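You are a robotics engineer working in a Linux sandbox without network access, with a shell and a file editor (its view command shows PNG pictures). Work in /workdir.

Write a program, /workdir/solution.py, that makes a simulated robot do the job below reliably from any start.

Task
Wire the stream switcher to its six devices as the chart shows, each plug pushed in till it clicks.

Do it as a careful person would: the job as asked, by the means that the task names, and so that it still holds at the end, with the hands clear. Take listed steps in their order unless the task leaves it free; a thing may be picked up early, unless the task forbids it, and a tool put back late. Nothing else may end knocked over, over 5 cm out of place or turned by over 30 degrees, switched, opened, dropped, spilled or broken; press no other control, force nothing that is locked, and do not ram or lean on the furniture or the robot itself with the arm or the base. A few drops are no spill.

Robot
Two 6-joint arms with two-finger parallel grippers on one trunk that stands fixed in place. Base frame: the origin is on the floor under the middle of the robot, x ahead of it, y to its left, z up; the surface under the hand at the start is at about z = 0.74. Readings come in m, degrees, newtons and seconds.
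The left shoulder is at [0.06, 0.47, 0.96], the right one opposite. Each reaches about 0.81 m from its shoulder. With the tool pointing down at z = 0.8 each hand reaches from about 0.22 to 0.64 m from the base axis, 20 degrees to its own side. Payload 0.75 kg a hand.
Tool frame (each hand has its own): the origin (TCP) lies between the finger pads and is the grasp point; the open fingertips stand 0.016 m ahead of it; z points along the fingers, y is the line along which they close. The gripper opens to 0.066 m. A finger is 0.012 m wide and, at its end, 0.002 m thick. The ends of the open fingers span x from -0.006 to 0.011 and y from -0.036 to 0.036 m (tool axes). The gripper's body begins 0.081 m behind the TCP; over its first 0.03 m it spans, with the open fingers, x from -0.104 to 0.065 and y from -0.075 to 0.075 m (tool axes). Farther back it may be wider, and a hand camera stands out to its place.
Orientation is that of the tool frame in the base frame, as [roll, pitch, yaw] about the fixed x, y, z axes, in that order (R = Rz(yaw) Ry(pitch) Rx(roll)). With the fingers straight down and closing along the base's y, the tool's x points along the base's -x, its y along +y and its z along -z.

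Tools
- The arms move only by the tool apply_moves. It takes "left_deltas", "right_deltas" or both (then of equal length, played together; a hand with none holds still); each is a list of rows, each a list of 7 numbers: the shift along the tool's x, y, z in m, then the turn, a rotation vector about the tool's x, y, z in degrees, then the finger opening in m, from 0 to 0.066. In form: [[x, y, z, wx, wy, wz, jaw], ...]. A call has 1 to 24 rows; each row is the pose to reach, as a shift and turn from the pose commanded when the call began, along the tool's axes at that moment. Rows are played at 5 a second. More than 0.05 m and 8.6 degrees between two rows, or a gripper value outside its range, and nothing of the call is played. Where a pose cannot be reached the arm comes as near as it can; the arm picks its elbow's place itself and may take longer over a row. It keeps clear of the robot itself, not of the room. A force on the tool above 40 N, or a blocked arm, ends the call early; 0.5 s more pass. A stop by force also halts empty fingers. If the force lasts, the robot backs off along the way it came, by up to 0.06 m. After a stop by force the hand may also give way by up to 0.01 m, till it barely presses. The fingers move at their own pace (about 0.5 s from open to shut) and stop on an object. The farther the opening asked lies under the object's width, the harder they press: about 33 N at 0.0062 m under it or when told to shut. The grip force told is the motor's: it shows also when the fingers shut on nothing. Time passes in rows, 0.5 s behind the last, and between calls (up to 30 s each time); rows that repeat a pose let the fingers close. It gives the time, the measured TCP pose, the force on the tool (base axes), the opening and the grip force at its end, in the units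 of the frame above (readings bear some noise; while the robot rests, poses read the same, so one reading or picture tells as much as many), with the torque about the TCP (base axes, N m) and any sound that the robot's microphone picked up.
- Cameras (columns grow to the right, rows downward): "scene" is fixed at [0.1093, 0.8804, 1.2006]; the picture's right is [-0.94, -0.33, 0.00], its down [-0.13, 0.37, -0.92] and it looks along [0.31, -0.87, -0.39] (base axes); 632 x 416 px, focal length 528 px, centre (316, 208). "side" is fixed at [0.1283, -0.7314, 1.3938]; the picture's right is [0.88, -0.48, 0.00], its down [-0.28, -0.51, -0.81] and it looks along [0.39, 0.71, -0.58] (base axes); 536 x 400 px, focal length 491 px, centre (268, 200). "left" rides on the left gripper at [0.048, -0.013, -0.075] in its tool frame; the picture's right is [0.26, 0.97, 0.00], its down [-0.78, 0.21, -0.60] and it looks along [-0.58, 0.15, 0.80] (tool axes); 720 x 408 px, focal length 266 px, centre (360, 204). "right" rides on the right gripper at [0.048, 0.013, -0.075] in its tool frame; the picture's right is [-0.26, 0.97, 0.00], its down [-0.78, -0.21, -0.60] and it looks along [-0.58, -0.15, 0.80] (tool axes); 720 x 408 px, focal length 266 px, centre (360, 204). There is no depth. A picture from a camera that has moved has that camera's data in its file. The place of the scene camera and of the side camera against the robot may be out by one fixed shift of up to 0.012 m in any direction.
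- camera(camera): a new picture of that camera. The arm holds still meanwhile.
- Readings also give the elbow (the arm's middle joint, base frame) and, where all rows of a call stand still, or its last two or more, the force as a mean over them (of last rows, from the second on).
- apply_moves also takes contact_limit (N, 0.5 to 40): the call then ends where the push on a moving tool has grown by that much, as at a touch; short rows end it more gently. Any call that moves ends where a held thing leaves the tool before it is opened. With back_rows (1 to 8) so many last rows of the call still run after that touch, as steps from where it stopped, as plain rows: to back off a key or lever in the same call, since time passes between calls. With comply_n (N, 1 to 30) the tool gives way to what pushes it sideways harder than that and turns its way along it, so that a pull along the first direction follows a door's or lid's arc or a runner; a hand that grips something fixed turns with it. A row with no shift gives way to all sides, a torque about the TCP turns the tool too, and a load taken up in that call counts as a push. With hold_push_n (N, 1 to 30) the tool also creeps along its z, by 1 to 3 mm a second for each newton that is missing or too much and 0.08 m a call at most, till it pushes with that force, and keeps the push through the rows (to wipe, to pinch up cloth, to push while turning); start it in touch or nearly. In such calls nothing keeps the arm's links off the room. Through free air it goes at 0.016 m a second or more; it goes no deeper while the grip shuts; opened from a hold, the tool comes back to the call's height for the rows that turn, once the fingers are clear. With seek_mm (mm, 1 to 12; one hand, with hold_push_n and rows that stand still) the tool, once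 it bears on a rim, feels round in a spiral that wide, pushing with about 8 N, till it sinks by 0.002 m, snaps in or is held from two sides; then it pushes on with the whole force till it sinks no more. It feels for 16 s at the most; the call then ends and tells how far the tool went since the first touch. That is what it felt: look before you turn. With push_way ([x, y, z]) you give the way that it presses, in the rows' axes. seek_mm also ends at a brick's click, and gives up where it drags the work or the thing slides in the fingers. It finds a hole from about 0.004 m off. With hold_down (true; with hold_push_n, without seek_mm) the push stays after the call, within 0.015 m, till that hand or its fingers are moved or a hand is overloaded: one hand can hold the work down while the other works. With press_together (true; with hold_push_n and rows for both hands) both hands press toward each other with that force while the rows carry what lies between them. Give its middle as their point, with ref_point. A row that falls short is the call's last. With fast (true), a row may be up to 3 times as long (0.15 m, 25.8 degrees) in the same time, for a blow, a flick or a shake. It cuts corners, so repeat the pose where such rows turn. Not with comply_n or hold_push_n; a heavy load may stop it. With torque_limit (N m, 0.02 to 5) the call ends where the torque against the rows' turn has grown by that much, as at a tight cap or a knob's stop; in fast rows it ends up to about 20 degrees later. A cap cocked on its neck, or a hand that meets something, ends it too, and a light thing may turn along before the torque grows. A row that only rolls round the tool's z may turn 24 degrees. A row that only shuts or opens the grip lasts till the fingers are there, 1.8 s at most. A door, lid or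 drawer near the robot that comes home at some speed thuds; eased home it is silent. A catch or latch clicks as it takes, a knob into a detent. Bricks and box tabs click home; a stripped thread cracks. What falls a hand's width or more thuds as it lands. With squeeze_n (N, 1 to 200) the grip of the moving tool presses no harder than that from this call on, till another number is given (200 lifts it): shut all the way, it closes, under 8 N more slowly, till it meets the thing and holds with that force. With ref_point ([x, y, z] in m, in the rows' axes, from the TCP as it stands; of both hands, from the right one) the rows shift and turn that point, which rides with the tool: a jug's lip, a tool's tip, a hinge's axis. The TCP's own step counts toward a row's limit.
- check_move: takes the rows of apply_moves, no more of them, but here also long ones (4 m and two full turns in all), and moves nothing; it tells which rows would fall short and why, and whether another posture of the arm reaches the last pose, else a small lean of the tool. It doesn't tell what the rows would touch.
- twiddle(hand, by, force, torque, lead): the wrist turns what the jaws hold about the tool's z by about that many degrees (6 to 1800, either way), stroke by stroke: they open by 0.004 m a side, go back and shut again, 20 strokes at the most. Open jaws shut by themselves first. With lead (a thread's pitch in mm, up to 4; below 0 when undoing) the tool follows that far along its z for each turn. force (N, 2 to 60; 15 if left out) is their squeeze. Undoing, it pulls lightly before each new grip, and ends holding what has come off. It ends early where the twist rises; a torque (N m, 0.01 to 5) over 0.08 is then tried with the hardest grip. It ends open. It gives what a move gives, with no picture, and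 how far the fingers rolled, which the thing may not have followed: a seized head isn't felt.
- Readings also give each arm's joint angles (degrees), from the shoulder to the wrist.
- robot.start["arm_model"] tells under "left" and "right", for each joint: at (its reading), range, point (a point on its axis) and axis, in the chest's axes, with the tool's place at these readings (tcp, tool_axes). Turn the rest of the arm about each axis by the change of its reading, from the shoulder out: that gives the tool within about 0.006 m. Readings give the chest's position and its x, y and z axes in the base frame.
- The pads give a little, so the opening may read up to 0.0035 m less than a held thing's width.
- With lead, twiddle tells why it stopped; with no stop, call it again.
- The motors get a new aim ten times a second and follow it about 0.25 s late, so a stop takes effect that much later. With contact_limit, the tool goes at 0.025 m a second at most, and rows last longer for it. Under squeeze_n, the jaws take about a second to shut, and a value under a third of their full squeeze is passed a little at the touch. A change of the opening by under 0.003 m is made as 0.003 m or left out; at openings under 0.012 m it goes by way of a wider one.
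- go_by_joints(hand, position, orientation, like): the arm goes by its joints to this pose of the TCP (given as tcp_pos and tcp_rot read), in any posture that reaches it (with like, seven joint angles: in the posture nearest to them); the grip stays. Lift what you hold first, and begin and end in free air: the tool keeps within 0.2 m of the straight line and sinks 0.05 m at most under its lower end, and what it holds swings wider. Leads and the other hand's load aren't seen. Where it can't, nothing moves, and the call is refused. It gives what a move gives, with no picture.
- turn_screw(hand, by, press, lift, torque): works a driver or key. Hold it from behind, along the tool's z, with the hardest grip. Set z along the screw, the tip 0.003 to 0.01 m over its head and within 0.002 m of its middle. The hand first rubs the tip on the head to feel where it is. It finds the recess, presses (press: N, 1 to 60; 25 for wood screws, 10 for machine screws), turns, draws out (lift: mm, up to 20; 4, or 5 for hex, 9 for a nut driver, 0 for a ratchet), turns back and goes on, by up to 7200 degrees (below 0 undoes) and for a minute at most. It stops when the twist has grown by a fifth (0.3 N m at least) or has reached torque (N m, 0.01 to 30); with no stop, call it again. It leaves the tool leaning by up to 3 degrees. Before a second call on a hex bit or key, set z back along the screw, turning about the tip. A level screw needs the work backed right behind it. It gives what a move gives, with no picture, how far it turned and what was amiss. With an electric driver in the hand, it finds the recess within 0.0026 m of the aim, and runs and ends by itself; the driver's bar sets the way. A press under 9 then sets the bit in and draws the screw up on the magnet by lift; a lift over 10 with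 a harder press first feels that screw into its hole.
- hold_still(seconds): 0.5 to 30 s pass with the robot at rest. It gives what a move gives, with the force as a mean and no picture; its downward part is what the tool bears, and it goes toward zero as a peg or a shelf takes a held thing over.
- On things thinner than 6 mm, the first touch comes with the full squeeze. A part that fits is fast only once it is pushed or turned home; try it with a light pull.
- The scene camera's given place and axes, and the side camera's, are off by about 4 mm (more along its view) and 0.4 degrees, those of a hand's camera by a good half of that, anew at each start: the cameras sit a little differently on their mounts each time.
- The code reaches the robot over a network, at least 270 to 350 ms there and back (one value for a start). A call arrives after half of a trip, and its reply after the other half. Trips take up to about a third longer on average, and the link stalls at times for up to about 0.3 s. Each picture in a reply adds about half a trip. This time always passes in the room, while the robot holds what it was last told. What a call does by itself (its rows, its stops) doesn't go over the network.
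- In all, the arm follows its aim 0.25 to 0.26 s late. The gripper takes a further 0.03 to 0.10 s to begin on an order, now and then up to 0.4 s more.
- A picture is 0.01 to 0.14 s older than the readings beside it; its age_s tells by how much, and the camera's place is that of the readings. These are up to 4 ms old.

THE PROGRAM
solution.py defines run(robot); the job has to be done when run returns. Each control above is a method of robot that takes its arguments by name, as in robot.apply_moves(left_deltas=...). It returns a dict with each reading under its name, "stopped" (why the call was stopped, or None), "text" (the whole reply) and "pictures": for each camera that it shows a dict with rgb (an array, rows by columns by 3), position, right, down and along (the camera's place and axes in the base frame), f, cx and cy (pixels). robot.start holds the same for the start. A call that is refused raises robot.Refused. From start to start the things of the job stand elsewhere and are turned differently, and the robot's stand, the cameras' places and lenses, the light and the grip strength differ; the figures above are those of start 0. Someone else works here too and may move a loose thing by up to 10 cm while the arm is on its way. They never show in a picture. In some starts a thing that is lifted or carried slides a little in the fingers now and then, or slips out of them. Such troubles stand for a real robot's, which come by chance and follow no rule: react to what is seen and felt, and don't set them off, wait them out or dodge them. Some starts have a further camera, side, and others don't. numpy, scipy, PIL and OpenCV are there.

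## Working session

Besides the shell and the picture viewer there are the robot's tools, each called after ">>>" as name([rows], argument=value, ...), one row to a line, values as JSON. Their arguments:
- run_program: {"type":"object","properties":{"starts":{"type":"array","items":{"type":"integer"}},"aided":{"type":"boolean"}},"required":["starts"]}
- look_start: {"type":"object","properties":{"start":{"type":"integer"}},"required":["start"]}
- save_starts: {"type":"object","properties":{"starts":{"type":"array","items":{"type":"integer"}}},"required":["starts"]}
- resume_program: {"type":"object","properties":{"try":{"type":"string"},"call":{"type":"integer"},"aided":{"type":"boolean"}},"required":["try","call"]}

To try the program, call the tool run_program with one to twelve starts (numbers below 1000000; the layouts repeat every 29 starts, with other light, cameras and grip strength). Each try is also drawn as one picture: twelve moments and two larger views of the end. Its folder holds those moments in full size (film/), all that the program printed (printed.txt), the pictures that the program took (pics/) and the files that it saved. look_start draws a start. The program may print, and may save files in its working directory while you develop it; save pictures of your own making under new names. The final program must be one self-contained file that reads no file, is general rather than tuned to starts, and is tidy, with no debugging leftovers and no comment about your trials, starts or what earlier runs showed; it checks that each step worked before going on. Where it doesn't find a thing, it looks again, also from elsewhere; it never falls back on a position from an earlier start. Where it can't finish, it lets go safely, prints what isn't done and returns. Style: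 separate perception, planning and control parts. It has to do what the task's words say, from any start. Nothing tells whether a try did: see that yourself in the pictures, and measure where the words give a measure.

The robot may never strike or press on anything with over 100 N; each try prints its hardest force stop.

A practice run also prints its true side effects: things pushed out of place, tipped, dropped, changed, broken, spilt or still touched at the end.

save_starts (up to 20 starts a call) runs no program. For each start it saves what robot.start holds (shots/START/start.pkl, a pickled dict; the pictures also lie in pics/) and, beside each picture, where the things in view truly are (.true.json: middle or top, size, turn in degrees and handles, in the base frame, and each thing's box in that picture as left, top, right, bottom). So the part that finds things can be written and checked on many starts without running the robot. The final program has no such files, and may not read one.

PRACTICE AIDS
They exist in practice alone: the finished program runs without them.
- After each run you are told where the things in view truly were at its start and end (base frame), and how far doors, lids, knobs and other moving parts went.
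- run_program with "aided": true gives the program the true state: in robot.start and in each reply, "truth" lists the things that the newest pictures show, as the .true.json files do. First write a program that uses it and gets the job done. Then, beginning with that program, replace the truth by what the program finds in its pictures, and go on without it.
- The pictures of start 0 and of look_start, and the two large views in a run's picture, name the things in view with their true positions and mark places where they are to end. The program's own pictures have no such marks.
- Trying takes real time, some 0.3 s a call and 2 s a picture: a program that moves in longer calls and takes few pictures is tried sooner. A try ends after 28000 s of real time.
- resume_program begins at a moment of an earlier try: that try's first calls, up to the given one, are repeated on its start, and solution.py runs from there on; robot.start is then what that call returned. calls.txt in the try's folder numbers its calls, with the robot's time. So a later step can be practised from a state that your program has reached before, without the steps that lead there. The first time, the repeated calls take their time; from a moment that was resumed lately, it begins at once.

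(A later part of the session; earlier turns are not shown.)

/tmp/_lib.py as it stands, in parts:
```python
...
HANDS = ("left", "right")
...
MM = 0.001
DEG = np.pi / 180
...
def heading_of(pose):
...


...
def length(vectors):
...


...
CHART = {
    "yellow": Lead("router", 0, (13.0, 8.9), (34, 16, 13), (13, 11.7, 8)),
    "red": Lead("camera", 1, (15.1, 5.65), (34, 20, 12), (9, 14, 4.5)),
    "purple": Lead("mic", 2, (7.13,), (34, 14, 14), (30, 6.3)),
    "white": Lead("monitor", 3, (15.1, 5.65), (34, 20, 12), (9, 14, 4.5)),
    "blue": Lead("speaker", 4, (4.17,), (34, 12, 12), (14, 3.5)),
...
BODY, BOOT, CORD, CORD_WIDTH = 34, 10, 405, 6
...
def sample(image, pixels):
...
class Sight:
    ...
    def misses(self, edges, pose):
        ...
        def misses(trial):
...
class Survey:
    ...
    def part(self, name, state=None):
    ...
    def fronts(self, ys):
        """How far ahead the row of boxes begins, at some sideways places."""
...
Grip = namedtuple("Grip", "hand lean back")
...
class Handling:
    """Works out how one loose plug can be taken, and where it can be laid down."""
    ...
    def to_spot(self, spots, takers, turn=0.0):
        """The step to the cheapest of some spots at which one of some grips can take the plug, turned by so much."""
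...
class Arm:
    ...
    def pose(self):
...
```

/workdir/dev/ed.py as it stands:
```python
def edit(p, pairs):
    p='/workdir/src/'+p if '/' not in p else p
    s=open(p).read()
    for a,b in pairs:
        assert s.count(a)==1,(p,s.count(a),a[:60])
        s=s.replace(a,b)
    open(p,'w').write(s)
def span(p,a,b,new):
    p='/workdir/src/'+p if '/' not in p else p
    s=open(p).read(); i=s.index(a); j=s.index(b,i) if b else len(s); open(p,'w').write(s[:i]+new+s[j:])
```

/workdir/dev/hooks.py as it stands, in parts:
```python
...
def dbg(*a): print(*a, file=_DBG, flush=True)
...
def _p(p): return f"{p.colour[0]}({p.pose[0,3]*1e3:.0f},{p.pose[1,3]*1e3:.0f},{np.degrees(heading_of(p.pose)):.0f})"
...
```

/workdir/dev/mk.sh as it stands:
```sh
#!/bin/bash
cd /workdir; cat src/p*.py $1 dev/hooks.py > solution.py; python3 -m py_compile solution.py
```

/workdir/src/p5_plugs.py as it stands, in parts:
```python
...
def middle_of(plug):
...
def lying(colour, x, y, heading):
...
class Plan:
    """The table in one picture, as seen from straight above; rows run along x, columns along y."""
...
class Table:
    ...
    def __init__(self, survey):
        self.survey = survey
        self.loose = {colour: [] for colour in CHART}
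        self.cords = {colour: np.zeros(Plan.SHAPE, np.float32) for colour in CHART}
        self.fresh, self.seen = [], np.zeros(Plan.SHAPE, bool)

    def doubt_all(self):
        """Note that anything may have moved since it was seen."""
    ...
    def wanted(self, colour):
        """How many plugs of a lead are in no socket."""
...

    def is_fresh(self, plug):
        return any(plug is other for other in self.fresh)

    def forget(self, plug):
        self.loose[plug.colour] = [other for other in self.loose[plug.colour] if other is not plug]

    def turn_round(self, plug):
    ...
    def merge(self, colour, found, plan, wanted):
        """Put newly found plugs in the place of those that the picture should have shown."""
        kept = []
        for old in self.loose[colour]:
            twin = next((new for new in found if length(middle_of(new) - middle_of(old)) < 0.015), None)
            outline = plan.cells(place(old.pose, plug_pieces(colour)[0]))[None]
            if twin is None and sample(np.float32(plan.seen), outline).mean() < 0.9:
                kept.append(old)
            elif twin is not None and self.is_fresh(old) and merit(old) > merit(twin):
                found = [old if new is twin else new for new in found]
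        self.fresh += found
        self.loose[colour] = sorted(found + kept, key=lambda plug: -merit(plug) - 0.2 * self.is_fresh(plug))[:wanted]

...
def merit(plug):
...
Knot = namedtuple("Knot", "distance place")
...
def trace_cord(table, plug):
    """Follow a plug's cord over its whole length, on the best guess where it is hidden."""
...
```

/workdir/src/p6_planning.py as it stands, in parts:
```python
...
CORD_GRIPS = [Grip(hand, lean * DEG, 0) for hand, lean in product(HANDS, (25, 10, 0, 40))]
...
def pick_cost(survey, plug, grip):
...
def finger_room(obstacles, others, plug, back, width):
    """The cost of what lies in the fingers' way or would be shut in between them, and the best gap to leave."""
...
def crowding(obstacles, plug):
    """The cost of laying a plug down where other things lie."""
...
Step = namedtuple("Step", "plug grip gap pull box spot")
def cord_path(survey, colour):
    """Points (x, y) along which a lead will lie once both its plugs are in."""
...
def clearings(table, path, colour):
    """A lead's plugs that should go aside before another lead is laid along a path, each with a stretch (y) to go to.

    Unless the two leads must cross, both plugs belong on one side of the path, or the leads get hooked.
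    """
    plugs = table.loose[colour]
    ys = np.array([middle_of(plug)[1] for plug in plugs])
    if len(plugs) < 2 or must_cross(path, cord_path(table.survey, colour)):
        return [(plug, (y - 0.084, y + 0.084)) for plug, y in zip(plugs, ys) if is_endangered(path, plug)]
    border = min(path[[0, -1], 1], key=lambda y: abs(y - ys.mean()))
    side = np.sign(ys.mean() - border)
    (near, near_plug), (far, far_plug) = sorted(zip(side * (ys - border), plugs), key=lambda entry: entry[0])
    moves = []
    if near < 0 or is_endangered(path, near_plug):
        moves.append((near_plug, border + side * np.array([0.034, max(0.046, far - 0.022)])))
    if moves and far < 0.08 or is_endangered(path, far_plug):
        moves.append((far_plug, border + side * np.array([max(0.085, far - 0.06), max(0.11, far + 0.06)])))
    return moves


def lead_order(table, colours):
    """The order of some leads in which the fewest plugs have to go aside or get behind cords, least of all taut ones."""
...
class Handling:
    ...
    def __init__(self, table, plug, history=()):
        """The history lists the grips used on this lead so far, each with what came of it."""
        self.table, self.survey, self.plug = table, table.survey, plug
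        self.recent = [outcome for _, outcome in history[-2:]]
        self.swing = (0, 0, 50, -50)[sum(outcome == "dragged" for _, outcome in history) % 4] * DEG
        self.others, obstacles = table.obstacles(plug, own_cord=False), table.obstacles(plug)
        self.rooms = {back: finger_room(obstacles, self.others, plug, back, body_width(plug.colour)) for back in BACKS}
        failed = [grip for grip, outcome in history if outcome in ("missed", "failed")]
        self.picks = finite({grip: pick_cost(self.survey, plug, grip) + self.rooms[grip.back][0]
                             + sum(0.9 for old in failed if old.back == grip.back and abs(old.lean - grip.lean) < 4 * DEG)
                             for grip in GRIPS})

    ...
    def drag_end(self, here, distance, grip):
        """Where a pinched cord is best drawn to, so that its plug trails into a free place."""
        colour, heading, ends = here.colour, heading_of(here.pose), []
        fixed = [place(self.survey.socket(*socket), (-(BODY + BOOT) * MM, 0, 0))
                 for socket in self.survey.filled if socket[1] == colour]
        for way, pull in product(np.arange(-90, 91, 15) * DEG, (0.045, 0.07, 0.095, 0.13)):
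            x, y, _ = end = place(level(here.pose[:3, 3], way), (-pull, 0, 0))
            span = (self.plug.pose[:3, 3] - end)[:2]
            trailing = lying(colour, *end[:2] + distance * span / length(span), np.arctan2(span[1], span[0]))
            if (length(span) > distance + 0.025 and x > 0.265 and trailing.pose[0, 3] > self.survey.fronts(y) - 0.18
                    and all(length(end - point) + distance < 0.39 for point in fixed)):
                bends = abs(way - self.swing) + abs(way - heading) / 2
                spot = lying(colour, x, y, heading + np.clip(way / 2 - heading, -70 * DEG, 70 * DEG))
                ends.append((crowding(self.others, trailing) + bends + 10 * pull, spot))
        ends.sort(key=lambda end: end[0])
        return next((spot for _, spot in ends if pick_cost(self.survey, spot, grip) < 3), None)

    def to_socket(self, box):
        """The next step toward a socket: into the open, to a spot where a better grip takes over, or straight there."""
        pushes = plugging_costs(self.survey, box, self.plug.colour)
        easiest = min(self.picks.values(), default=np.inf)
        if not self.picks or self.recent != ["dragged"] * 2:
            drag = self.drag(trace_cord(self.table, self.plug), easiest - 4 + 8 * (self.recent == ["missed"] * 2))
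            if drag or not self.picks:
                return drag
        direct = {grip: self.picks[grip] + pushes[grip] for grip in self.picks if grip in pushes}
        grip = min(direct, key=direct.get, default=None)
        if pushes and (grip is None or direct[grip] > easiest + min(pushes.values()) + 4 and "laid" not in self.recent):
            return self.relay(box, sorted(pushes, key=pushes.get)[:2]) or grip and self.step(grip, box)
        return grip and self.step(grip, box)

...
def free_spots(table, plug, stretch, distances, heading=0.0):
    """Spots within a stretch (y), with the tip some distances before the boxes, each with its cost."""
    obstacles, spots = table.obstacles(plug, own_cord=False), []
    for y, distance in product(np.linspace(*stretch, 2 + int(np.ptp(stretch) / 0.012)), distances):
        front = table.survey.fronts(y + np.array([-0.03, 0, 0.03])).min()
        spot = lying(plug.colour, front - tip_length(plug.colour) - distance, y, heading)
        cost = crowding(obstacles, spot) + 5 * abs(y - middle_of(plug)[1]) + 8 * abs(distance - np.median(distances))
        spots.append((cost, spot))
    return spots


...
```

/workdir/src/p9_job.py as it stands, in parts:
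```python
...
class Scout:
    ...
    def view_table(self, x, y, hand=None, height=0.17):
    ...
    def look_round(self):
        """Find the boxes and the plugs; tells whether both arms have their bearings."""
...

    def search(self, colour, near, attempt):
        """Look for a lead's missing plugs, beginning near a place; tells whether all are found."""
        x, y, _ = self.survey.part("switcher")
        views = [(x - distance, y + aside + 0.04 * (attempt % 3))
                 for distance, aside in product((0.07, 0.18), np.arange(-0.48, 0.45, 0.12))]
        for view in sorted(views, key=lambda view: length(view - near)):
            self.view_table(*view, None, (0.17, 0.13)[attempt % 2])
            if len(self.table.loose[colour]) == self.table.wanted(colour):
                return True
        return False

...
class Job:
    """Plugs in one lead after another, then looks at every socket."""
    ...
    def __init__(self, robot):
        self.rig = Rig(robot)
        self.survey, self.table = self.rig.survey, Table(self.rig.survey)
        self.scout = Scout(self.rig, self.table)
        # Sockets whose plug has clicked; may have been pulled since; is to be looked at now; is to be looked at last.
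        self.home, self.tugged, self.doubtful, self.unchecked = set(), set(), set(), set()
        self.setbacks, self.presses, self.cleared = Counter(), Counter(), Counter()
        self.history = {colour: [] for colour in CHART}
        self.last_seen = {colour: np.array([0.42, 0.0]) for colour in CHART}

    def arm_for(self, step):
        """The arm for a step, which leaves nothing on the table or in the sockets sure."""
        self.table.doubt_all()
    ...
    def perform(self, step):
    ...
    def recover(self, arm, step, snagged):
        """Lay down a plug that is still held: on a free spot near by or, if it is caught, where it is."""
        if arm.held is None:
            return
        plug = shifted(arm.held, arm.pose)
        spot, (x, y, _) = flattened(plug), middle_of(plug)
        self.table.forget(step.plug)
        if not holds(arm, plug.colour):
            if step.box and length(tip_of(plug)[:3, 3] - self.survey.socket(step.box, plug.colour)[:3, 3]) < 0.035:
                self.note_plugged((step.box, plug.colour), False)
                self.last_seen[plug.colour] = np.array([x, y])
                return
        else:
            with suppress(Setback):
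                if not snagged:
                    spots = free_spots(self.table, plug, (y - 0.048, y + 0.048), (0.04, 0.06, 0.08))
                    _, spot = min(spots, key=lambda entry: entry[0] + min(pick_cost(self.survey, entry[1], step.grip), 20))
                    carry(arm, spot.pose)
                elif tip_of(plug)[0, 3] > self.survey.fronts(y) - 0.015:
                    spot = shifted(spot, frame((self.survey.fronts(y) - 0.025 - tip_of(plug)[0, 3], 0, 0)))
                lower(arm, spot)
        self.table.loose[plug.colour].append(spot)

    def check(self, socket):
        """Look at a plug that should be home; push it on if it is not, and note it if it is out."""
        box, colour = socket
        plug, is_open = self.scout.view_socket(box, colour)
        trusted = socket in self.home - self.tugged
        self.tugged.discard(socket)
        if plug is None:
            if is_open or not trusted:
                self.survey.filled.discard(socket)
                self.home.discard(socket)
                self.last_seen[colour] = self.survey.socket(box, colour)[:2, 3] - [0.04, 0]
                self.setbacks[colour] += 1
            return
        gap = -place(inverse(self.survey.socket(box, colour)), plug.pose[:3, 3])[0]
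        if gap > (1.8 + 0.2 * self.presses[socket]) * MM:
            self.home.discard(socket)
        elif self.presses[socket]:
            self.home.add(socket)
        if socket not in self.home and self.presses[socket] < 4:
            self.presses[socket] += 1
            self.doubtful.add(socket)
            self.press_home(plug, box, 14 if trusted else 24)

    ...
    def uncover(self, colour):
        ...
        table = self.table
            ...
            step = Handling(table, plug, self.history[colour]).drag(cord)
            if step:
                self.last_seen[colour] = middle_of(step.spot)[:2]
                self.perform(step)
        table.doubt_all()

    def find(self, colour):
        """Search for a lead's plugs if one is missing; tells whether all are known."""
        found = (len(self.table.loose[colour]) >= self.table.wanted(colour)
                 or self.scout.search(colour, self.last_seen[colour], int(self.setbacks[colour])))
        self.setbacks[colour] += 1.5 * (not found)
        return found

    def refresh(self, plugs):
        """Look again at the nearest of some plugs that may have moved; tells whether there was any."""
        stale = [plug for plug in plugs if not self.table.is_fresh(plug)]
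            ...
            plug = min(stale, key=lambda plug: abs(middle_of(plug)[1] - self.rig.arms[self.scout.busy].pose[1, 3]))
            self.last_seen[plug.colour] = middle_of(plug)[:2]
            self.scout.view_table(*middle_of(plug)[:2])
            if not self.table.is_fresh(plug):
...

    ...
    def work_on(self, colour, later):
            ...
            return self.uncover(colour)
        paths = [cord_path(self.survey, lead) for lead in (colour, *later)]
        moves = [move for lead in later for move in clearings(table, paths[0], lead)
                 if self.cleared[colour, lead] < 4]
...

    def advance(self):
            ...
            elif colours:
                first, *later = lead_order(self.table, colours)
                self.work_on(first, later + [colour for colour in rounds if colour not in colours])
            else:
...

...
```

View /workdir/view/a.png

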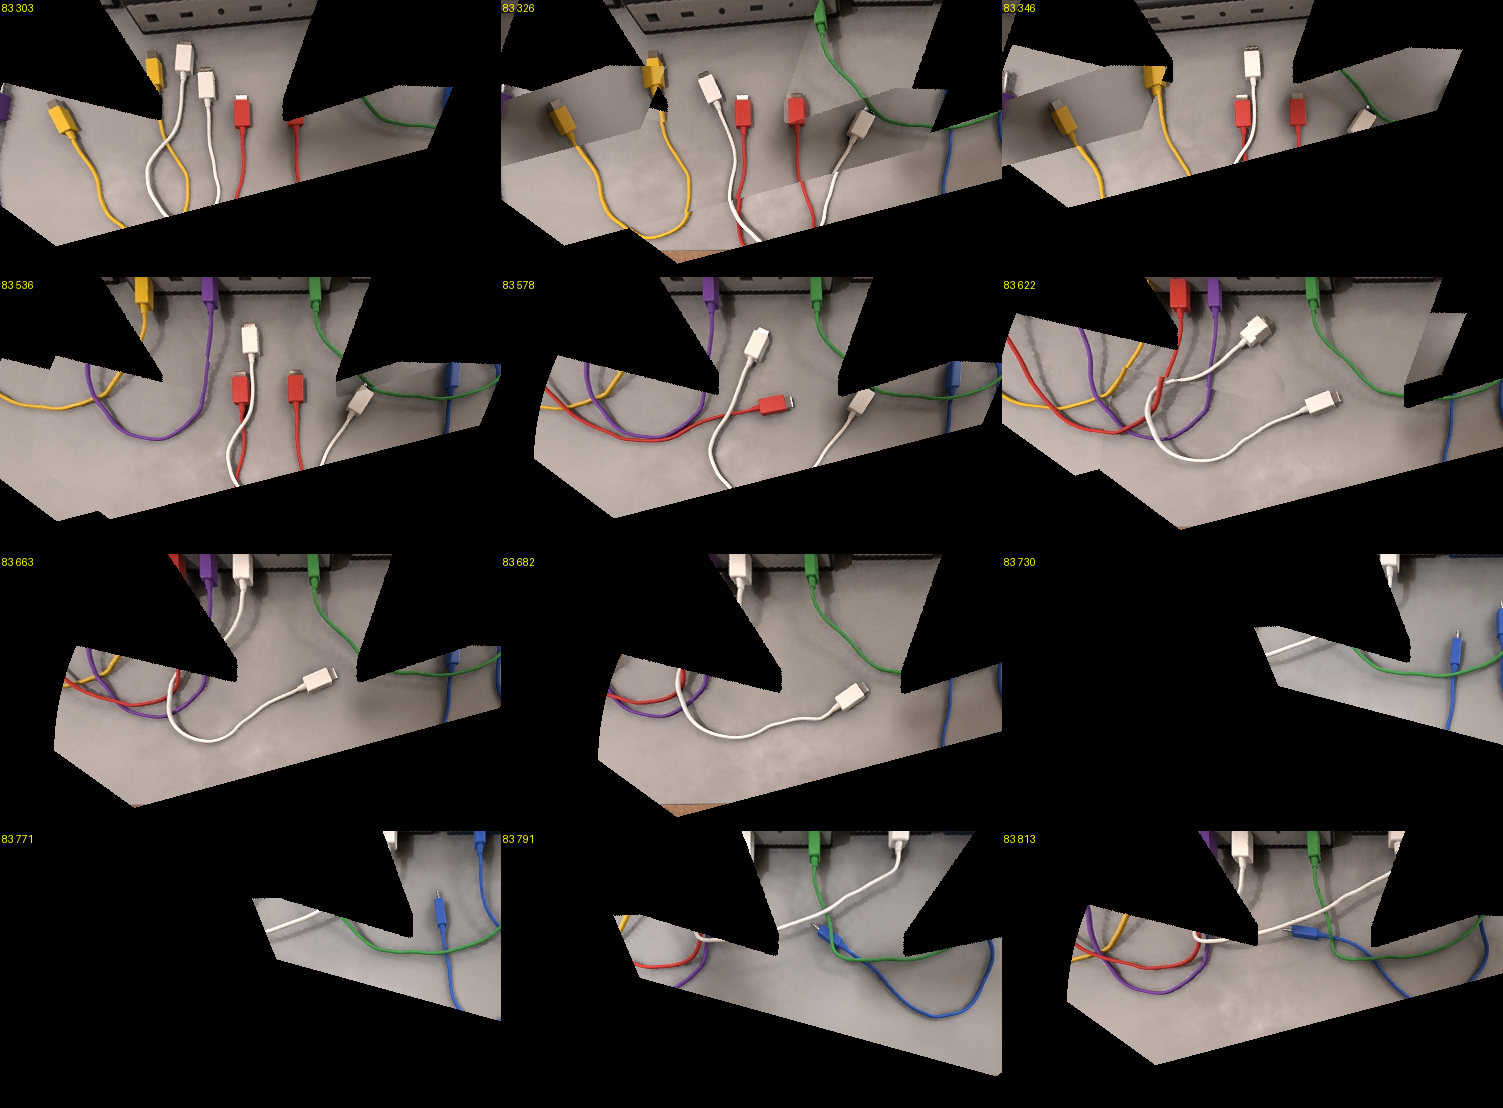

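```bash
cd /workdir; sed -n '/unhooked/,/== #622/p' runs/022_start83/dbg.txt | grep -E '^  map|^==|^!!' | cut -c1-220; cat dev/t23.py; cat dev/t39.py
```

```text
!! #149 unhooked y(429,378,29) y(493,252,5) w(476,183,3) w(511,211,-4)
  map y(429,378,29)* y(493,252,5)* r(440,137,2)* r(442,66,2)* p(451,454,-6)* p(460,520,-17)* w(476,183,3)* w(511,211,-4)* b(444,-212,-11) b(457,-143,-12) g(442,-102,-9) g(454,-32,-9)* | green wpyrb
  map y(429,378,29)* y(493,252,5)* r(442,67,2)* r(440,137,2)* p(451,454,-6)* p(460,520,-17)* w(476,183,3)* w(511,211,-4)* b(458,-143,-11)* b(444,-212,-12)* g(442,-102,-9)* g(454,-32,-9)* | green wpyrb
== #152 spot b(444,-212,-12) z746 s1.00 r lean31 back18 gap7 pull0 b(498,-203,0)
  map y(429,378,29) y(493,252,5) r(442,67,2) r(440,137,2) p(451,454,-6) p(460,520,-17) w(476,183,3) w(511,211,-4) b(458,-143,-11) b(498,-203,0) g(442,-102,-9) g(454,-32,-9) | green wpyrb
  map y(429,378,29) y(493,252,5) r(442,67,2) r(440,137,2) p(451,454,-6) p(460,520,-17) w(476,183,3) w(511,211,-4) b(499,-200,0)* b(459,-142,-8)* g(442,-101,-9)* g(454,-32,-10)* | green wpyrb
== #170 switcher g(454,-32,-10) z746 s1.00 l lean31 back18 gap7 pull0 
  map y(429,378,29) y(493,252,5) r(442,67,2) r(440,137,2) p(451,454,-6) p(460,520,-17) w(476,183,3) w(511,211,-4) b(499,-200,0) b(459,-142,-8) g(442,-101,-9) | green wpyrb
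  map y(429,378,29) y(493,252,5) r(439,136,2)* p(451,454,-6) p(460,520,-17) w(476,183,3) w(511,211,-4) b(499,-200,-0)* b(459,-143,-9)* g(444,-108,-30)* | green wpyrb
== #219 power g(444,-108,-30) z746 s1.00 r lean31 back18 gap7 pull0 
  map y(429,378,29) y(493,252,5) r(439,136,2) p(451,454,-6) p(460,520,-17) w(476,183,3) w(511,211,-4) b(499,-200,-0) b(459,-143,-9) | white pyrb
  map y(429,378,29)* y(492,252,6)* r(440,137,2)* p(450,452,-8)* p(460,520,-17) w(510,210,-4)* w(475,183,3)* b(499,-200,-0) b(459,-143,-9) | white pyrb
== #303 spot w(475,183,3) z746 s0.95 l lean31 back18 gap7 pull0 w(416,-15,0)
  map y(429,378,29) y(492,252,6) r(440,137,2) p(450,452,-8) p(460,520,-17) w(510,210,-4) w(416,-15,0) b(499,-200,-0) b(459,-143,-9) | white pyrb
  map y(429,378,29) y(492,252,6) r(442,67,2)* r(440,137,2) p(450,452,-8) p(460,520,-17) w(423,-26,-28)* w(510,210,-4) b(499,-200,-0) b(459,-143,-9) | white pyrb
  map y(429,378,29)* y(493,252,6)* r(440,137,2)* r(442,67,2)* p(450,452,-7)* p(460,520,-17) w(423,-26,-29)* w(471,186,24)* b(499,-200,-0) b(459,-143,-9) | purple yrwb
  map y(429,378,28)* y(493,252,6)* r(440,137,2)* r(442,67,2)* p(461,521,-8)* p(450,452,-7)* w(423,-26,-29)* w(471,186,24)* b(499,-200,-0) b(459,-143,-9) | purple yrwb
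== #326 spot w(471,186,24) z745 s0.94 l lean31 back18 gap7 pull0 w(502,126,0)
  map y(429,378,28) y(493,252,6) r(440,137,2) r(442,67,2) p(461,521,-8) p(450,452,-7) w(423,-26,-29) w(502,126,0) b(499,-200,-0) b(459,-143,-9) | purple yrwb
  map y(429,377,29)* y(493,252,6) r(440,139,3)* r(442,67,1)* p(450,452,-8)* p(461,521,-8) w(503,126,3)* w(423,-26,-29) b(499,-200,-0) b(459,-143,-9) | purple yrwb
  map y(429,377,29)* y(493,252,6) r(440,139,3)* r(442,67,1)* p(461,521,-8)* p(450,452,-8)* w(503,126,3)* w(423,-26,-29) b(499,-200,-0) b(459,-143,-9) | purple yrwb
== #346 switcher p(450,452,-8) z747 s0.98 l lean13 back18 gap7 pull0 
  map y(429,377,29) y(493,252,6) r(440,139,3) r(442,67,1) p(461,521,-8) w(503,126,3) w(423,-26,-29) b(499,-200,-0) b(459,-143,-9) | purple yrwb
  map y(428,377,32)* y(492,251,5)* r(440,139,3)* r(442,67,1)* p(430,453,66)* w(504,126,3)* w(423,-26,-29) b(499,-200,-0) b(459,-143,-9) | purple yrwb
== #401 mic p(430,453,66) z746 s1.00 l lean25 back18 gap7 pull0 
  map y(428,377,32) y(492,251,5) r(440,139,3) r(442,67,1) w(504,126,3) w(423,-26,-29) b(499,-200,-0) b(459,-143,-9) | yellow rwb
  map y(429,378,31)* y(492,251,5) r(440,138,3)* r(442,67,1) w(423,-26,-29) w(504,126,3) b(499,-200,-0) b(459,-143,-9) | yellow rwb
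  map y(493,252,5)* y(429,379,33)* r(440,138,3)* r(441,67,3)* w(423,-26,-29) w(504,126,3) b(499,-200,-0) b(459,-143,-9) | yellow rwb
== #454 switcher y(493,252,5) z746 s1.00 l lean31 back18 gap7 pull0 
  map y(429,379,33) r(440,138,3) r(441,67,3) w(423,-26,-29) w(504,126,3) b(499,-200,-0) b(459,-143,-9) | yellow rwb
  map y(429,379,34)* r(440,138,3)* r(441,67,3) w(423,-26,-29) w(504,126,3) b(499,-200,-0) b(459,-143,-9) | yellow rwb
== #494 router y(429,379,34) z747 s1.00 l lean22 back18 gap7 pull0 
  map r(440,138,3) r(441,67,3) w(423,-26,-29) w(504,126,3) b(499,-200,-0) b(459,-143,-9) | red wb
  map r(441,139,3)* r(441,67,3) w(424,-27,-33)* w(509,126,3)* b(499,-200,-0) b(459,-143,-9) | red wb
  map r(440,139,3)* r(442,67,1)* w(424,-27,-33)* w(510,128,3)* b(460,-141,-7)* b(499,-200,-0) | red wb
== #536 camera r(440,139,3) z746 s1.00 l lean19 back18 gap2 pull0 
  map r(442,67,1) w(424,-27,-33) w(510,128,3) b(460,-141,-7) b(499,-200,-0) | red wb
  map r(408,81,-80)* w(424,-27,-33)* w(506,112,-23)* b(460,-141,-7)* b(499,-200,-0) | red wb
== #578 switcher r(408,81,-80) z745 s1.00 l lean28 back18 gap7 pull0 
  map w(424,-27,-33) w(506,112,-23) b(460,-141,-7) b(499,-200,-0) | white b
  map w(516,111,-46)* w(424,-27,-33) b(499,-200,-0) b(460,-141,-7) | white b
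  map w(516,111,-46)* w(417,22,-66)* b(499,-200,-0) b(460,-141,-7) | white b
== #622 switcher w(516,111,-46) z743 s0.84 l lean31 back18 gap7 pull0 
from lib import *
# offline check of the first clearings on logged scans
P=lambda p: f"{p.colour[0]}({(p.pose[0,3]-sx)*1e3:.0f},{(p.pose[1,3]-sy)*1e3:.0f},{np.degrees(heading_of(p.pose)):.0f})"
for run in sys.argv[1:]:
    run=run.replace('_','_start'); txt=open(f'/workdir/runs/{run}/dbg.txt').read(); n=int(re.search(r'== #(\d+)',txt).group(1))
    T=table_at(run,n); S=T.survey; sx,sy,_=S.part('switcher')
    order=lead_order(T,list(CHART)); out=[run,''.join(c[0] for c in order),' '.join(P(p) for c in('white','red','green') for p in T.loose[c]),'\n    ']
    c=order[0]; paths=[cord_path(S,x) for x in order]; cleared=0
    for rep in range(4):
        moves=[m for lead in order[1:] for m in clearings(T,paths[0],lead)]
        for p,stretch in moves:
            st=Handling(T,p).aside(stretch,paths[:order.index(p.colour)]); out.append(f"{P(p)}->{st and P(st.spot)}")
            if st:
                T.forget(p); T.loose[p.colour].append(st.spot); break
        else: break
    print(*out,flush=True)
import re,glob,ast
rows={}
for f in sorted(glob.glob('/workdir/runs/01[5-9]_start*/dbg.txt')):
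    T=open(f).read(); n=int(f.split('start')[1].split('/')[0])%29
    b=re.search(r"boxes (\{.*\})",T); m=re.search(r"  map (.*) \|",T)
    if not(b and m): continue
    B=ast.literal_eval(b.group(1)); sx,sy,_=B['switcher']
    P=sorted(((int(y)-sy,c,int(x)-sx,int(h)) for c,x,y,h in re.findall(r"(\w)\((-?\d+),(-?\d+),(-?\d+)\)",m.group(1))),reverse=True)
    rows[n]=f"{n:2d} {f.split('/')[-2]:12s} sw({sx:.0f},{sy:4.0f}) "+' '.join(f"{c}{y:+4.0f}" for y,c,x,h in P)+f" | x {min(p[2] for p in P):.0f}..{max(p[2] for p in P):.0f} | "+' '.join(f"{k[:3]}{v[1]-sy:+.0f}" for k,v in sorted(B.items(),key=lambda e:-e[1][1]) if k!='switcher')
for n in sorted(rows): print(rows[n])
```

```bash
cd /workdir && python3 - <<'E'
import sys; sys.path.insert(0,'dev')
from ed import *
edit('p5_plugs.py',[('''        self.fresh, self.seen = [], np.zeros(Plan.SHAPE, bool)

    def doubt_all''','''        self.last_seen = {colour: np.array([0.42, 0.0]) for colour in CHART}
        self.fresh, self.seen = [], np.zeros(Plan.SHAPE, bool)

    def doubt_all'''),
('''    def is_fresh(self, plug):''','''    def misses(self, colour):
        return len(self.loose[colour]) < self.wanted(colour)

    def is_fresh(self, plug):'''),
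('''    def forget(self, plug):
''','''    def forget(self, plug):
        self.last_seen[plug.colour] = middle_of(plug)[:2]
'''),
('''                kept.append(old)
            elif twin is not None and self.is_fresh(old) and merit(old) > merit(twin):''','''                kept.append(old)
            elif twin is None:
                self.last_seen[colour] = middle_of(old)[:2]
            elif self.is_fresh(old) and merit(old) > merit(twin):''')])
edit('p6_planning.py',[('''        moves.append((far_plug, border + side * np.array([max(0.085, far - 0.06), max(0.11, far + 0.06)])))
''','''        moves.insert(0, (far_plug, border + side * np.array([max(0.085, far - 0.06), max(0.11, far + 0.06)])))
'''),
('''    """Spots within a stretch (y), with the tip some distances before the boxes, each with its cost."""
    obstacles, spots = table.obstacles(plug, own_cord=False), []
''','''    """Spots within a stretch (y), with the tip some distances before the boxes, each with its cost.

    It is dear to go past the lead's other plug, as that twists its loop, which then catches on other cords.
    """
    obstacles, start, spots = table.obstacles(plug, own_cord=False), middle_of(plug)[1], []
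    twins = [middle_of(twin)[1] for twin in table.loose[plug.colour] if twin is not plug]
'''),
('''        cost = crowding(obstacles, spot) + 5 * abs(y - middle_of(plug)[1]) + 8 * abs(distance - np.median(distances))
        spots.append((cost, spot))
''','''        cost = crowding(obstacles, spot) + 5 * abs(y - start) + 8 * abs(distance - np.median(distances))
        spots.append((cost + sum(6 for twin in twins if np.sign(twin - start) * (twin - y) < 0.015), spot))
'''),
('''    def to_socket(self, box):''','''    def swing(self, cord):
        """The step that turns a plug toward the boxes by a pinch just behind it, for which the hand may face either way."""
        options, heading = [], heading_of(self.plug.pose)
        for (distance, here), about, grip in product(cord[1:3], (0, np.pi), CORD_GRIPS):
            room, gap = finger_room(self.others, self.others, here, 0, CORD_WIDTH * MM)
            x, y = here.pose[:2, 3]
            front = self.survey.fronts(y) - distance
            way = [lying(here.colour, x + share * (np.clip(x, front - 0.14, front - 0.09) - x), y,
                         heading_of(here.pose) + about - share * heading) for share in np.linspace(0, 1, 7)]
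            cost = room + grip.lean + max(pick_cost(self.survey, pinch, grip) for pinch in way)
            options.append((cost, Step(way[0], grip, gap, 0, None, way[-1])))
        cost, step = min(options, key=lambda option: option[0])
        return step if np.isfinite(cost) else None

    def to_socket(self, box):'''),
('''        if not self.picks or self.recent != ["dragged"] * 2:
            drag = self.drag(trace_cord(self.table, self.plug), easiest - 4 + 8 * (self.recent == ["missed"] * 2))
            if drag or not self.picks:
                return drag
''','''        cord = trace_cord(self.table, self.plug)
        if not self.picks:
            return self.drag(cord) or self.swing(cord)
        drag = self.recent != ["dragged"] * 2 and self.drag(cord, easiest - 4 + 8 * (self.recent == ["missed"] * 2))
        if drag:
            return drag
'''),
('self.swing = (0, 0, 50, -50)','self.slant = (0, 0, 50, -50)'),('abs(way - self.swing)','abs(way - self.slant)')])
edit('p9_job.py',[('''    def search(self, colour, near, attempt):
        """Look for a lead's missing plugs, beginning near a place; tells whether all are found."""
        x, y, _ = self.survey.part("switcher")
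''','''    def search(self, colour, attempt, most=None):
        """Look for a lead's missing plugs, beginning where one was last seen; tells whether all are found."""
        (x, y, _), near = self.survey.part("switcher"), self.table.last_seen[colour]
'''),
('''        for view in sorted(views, key=lambda view: length(view - near)):
            self.view_table(*view, None, (0.17, 0.13)[attempt % 2])
            if len(self.table.loose[colour]) == self.table.wanted(colour):
''','''        for view in sorted([near, *views], key=lambda view: length(view - near))[:most]:
            self.view_table(*view, None, (0.17, 0.13)[attempt % 2])
            if not self.table.misses(colour):
'''),
('''        self.last_seen = {colour: np.array([0.42, 0.0]) for colour in CHART}
''','''        self.sought, self.begun = set(), None
'''),
('self.last_seen[plug.colour] = np.array([x, y])','self.table.last_seen[plug.colour] = np.array([x, y])'),
('self.last_seen[colour] = self.survey.socket','self.table.last_seen[colour] = self.survey.socket'),
('self.last_seen[colour] = middle_of(step.spot)[:2]','table.last_seen[colour] = middle_of(step.spot)[:2]'),
('''        found = (len(self.table.loose[colour]) >= self.table.wanted(colour)
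                 or self.scout.search(colour, self.last_seen[colour], int(self.setbacks[colour])))
''','''        found = not self.table.misses(colour) or self.scout.search(colour, int(self.setbacks[colour]))
'''),
('''            self.last_seen[plug.colour] = middle_of(plug)[:2]
            self.scout.view_table''','''            self.scout.view_table'''),
('''        paths = [cord_path(self.survey, lead) for lead in (colour, *later)]
''','''        for lead in later:
            if table.misses(lead) and (colour, lead) not in self.sought:
                if not self.scout.search(lead, 1, 4):
                    self.sought.add((colour, lead))
                return
        paths = [cord_path(self.survey, lead) for lead in (colour, *later)]
'''),
('''            if step:
                return self.perform(step)
        self.setbacks[colour] += 2
''','''            if step:
                self.begun = colour
                return self.perform(step)
        self.setbacks[colour] += 2
'''),
('''                first, *later = lead_order(self.table, colours)
''','''                first, *later = sorted(lead_order(self.table, colours), key=lambda colour: colour != self.begun)
''')])
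E
grep -n "last_seen" src/*.py; sed -n '/def work_on/,/def run/p' src/p9*.py
```

```text
src/p5_plugs.py:290:        self.last_seen = {colour: np.array([0.42, 0.0]) for colour in CHART}
src/p5_plugs.py:317:        self.last_seen[plug.colour] = middle_of(plug)[:2]
src/p5_plugs.py:360:                self.last_seen[colour] = middle_of(old)[:2]
src/p9_job.py:94:        (x, y, _), near = self.survey.part("switcher"), self.table.last_seen[colour]
src/p9_job.py:188:                self.table.last_seen[plug.colour] = np.array([x, y])
src/p9_job.py:211:                self.table.last_seen[colour] = self.survey.socket(box, colour)[:2, 3] - [0.04, 0]
src/p9_job.py:246:                table.last_seen[colour] = middle_of(step.spot)[:2]
    def work_on(self, colour, later):
        """One step for a lead: find its plugs, clear the way of its cord, or bring a plug on."""
        table = self.table
        if not self.find(colour) and not table.loose[colour]:
            return self.uncover(colour)
        for lead in later:
            if table.misses(lead) and (colour, lead) not in self.sought:
                if not self.scout.search(lead, 1, 4):
                    self.sought.add((colour, lead))
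                return
        paths = [cord_path(self.survey, lead) for lead in (colour, *later)]
        moves = [move for lead in later for move in clearings(table, paths[0], lead)
                 if self.cleared[colour, lead] < 4]
        near = [plug for lead in later for plug in table.loose[lead] if is_endangered(paths[0], plug, 0.02)]
        if self.refresh(table.loose[colour] + near + [move[0] for move in moves]):
            return
        for plug, stretch in moves:
            self.cleared[colour, plug.colour] += 1
            step = Handling(table, plug).aside(stretch, paths[:1 + later.index(plug.colour)])
            if step:
                return self.perform(step)
        for plug, box in moves_of(table, colour):
            step = Handling(table, plug, self.history[colour]).to_socket(box)
            if step:
                self.begun = colour
                return self.perform(step)
        self.setbacks[colour] += 2
        table.doubt_all()

    def advance(self):
        """Do the next thing that is due; tells whether there was any."""
        if self.rig.heard.pop("pop", 0):
            self.doubtful |= self.survey.filled
            self.tugged |= self.survey.filled
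        rounds = {colour: self.setbacks[colour] // self.PATIENCE for colour, lead in CHART.items()
                  if self.table.wanted(colour) and lead.device in self.survey.known}
        colours = [colour for colour in rounds if rounds[colour] == min(*rounds.values(), 2)]
        due = self.doubtful or not colours and self.unchecked
        with suppress(Setback):
            if due:
                here = self.rig.arms[self.scout.busy].pose[1, 3]
                socket = min(due, key=lambda socket: abs(self.survey.socket(*socket)[1, 3] - here))
                self.doubtful.discard(socket)
                self.unchecked.discard(socket)
                self.check(socket)
            elif colours:
                first, *later = sorted(lead_order(self.table, colours), key=lambda colour: colour != self.begun)
                self.work_on(first, later + [colour for colour in rounds if colour not in colours])
            else:
                return False
        return True

    def run(self):
```

```bash
cd /workdir && python3 - <<'E'
import sys; sys.path.insert(0,'dev')
from ed import *
edit('p5_plugs.py',[('''            if twin is None and sample(np.float32(plan.seen), outline).mean() < 0.9:''','''            if twin is None and (self.is_fresh(old) or sample(np.float32(plan.seen), outline).mean() < 0.9):''')])
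edit('p9_job.py',[('''            if table.misses(lead) and (colour, lead) not in self.sought:
                if not self.scout.search(lead, 1, 4):
                    self.sought.add((colour, lead))
                return
''','''            if table.misses(lead) and self.sought[colour, lead] < 3:
                self.sought[colour, lead] += 1 if self.scout.search(lead, 1, 4) else 3
                return
'''),('''        self.setbacks, self.presses, self.cleared = Counter(), Counter(), Counter()
''','''        self.setbacks, self.presses, self.cleared, self.sought = Counter(), Counter(), Counter(), Counter()
'''),('''        self.sought, self.begun = set(), None
''','''        self.begun = None
''')])
E
cat > dev/x_swing.py <<'E'

def run(robot):
    import os
    k = int(os.getcwd().split('start')[1]); job = Job(robot); T = job.table
    job.scout.look_round()
    colour, heading = [('red', 140), ('green', 150), ('white', -140), ('yellow', -150), ('blue', 125), ('purple', -170)][k % 6]
    for _ in range(4):
        if not job.refresh(T.loose[colour]): break
    plug = T.loose[colour][0]; H = Handling(T, plug); step = None
    for dy in (0, 0.05, -0.05, 0.1, -0.1):
        spot = lying(colour, 0.33, plug.pose[1, 3] + dy + 0.03 * np.sign(heading), heading * DEG)
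        step = step or H.to_spot([(0, spot)], [Grip(h, 19 * DEG, 18 * MM) for h in HANDS])
    if not step: return dbg('!! no sabotage')
    job.perform(step)
    for rep in range(3):
        T.doubt_all(); job.scout.view_table(*step.spot.pose[:2, 3] + [0.04, 0]); job.find(colour)
        for _ in range(4):
            if not job.refresh(T.loose[colour]): break
        plug = max(T.loose[colour], key=lambda p: abs(heading_of(p.pose))); H = Handling(T, plug)
        dbg('!! now', _p(plug), len(H.picks))
        if rep and abs(heading_of(plug.pose)) < 70 * DEG: break
        cord = trace_cord(T, plug)
        if k % 2: cord = [Knot(d, h) for d, h in cord]
        step = H.swing(cord)
        if not step: dbg('!! no swing'); break
        job.perform(step)
    dbg('== #%d end' % _N[0])
E
dev/mk.sh dev/x_swing.py
```

```text
(no output)
```

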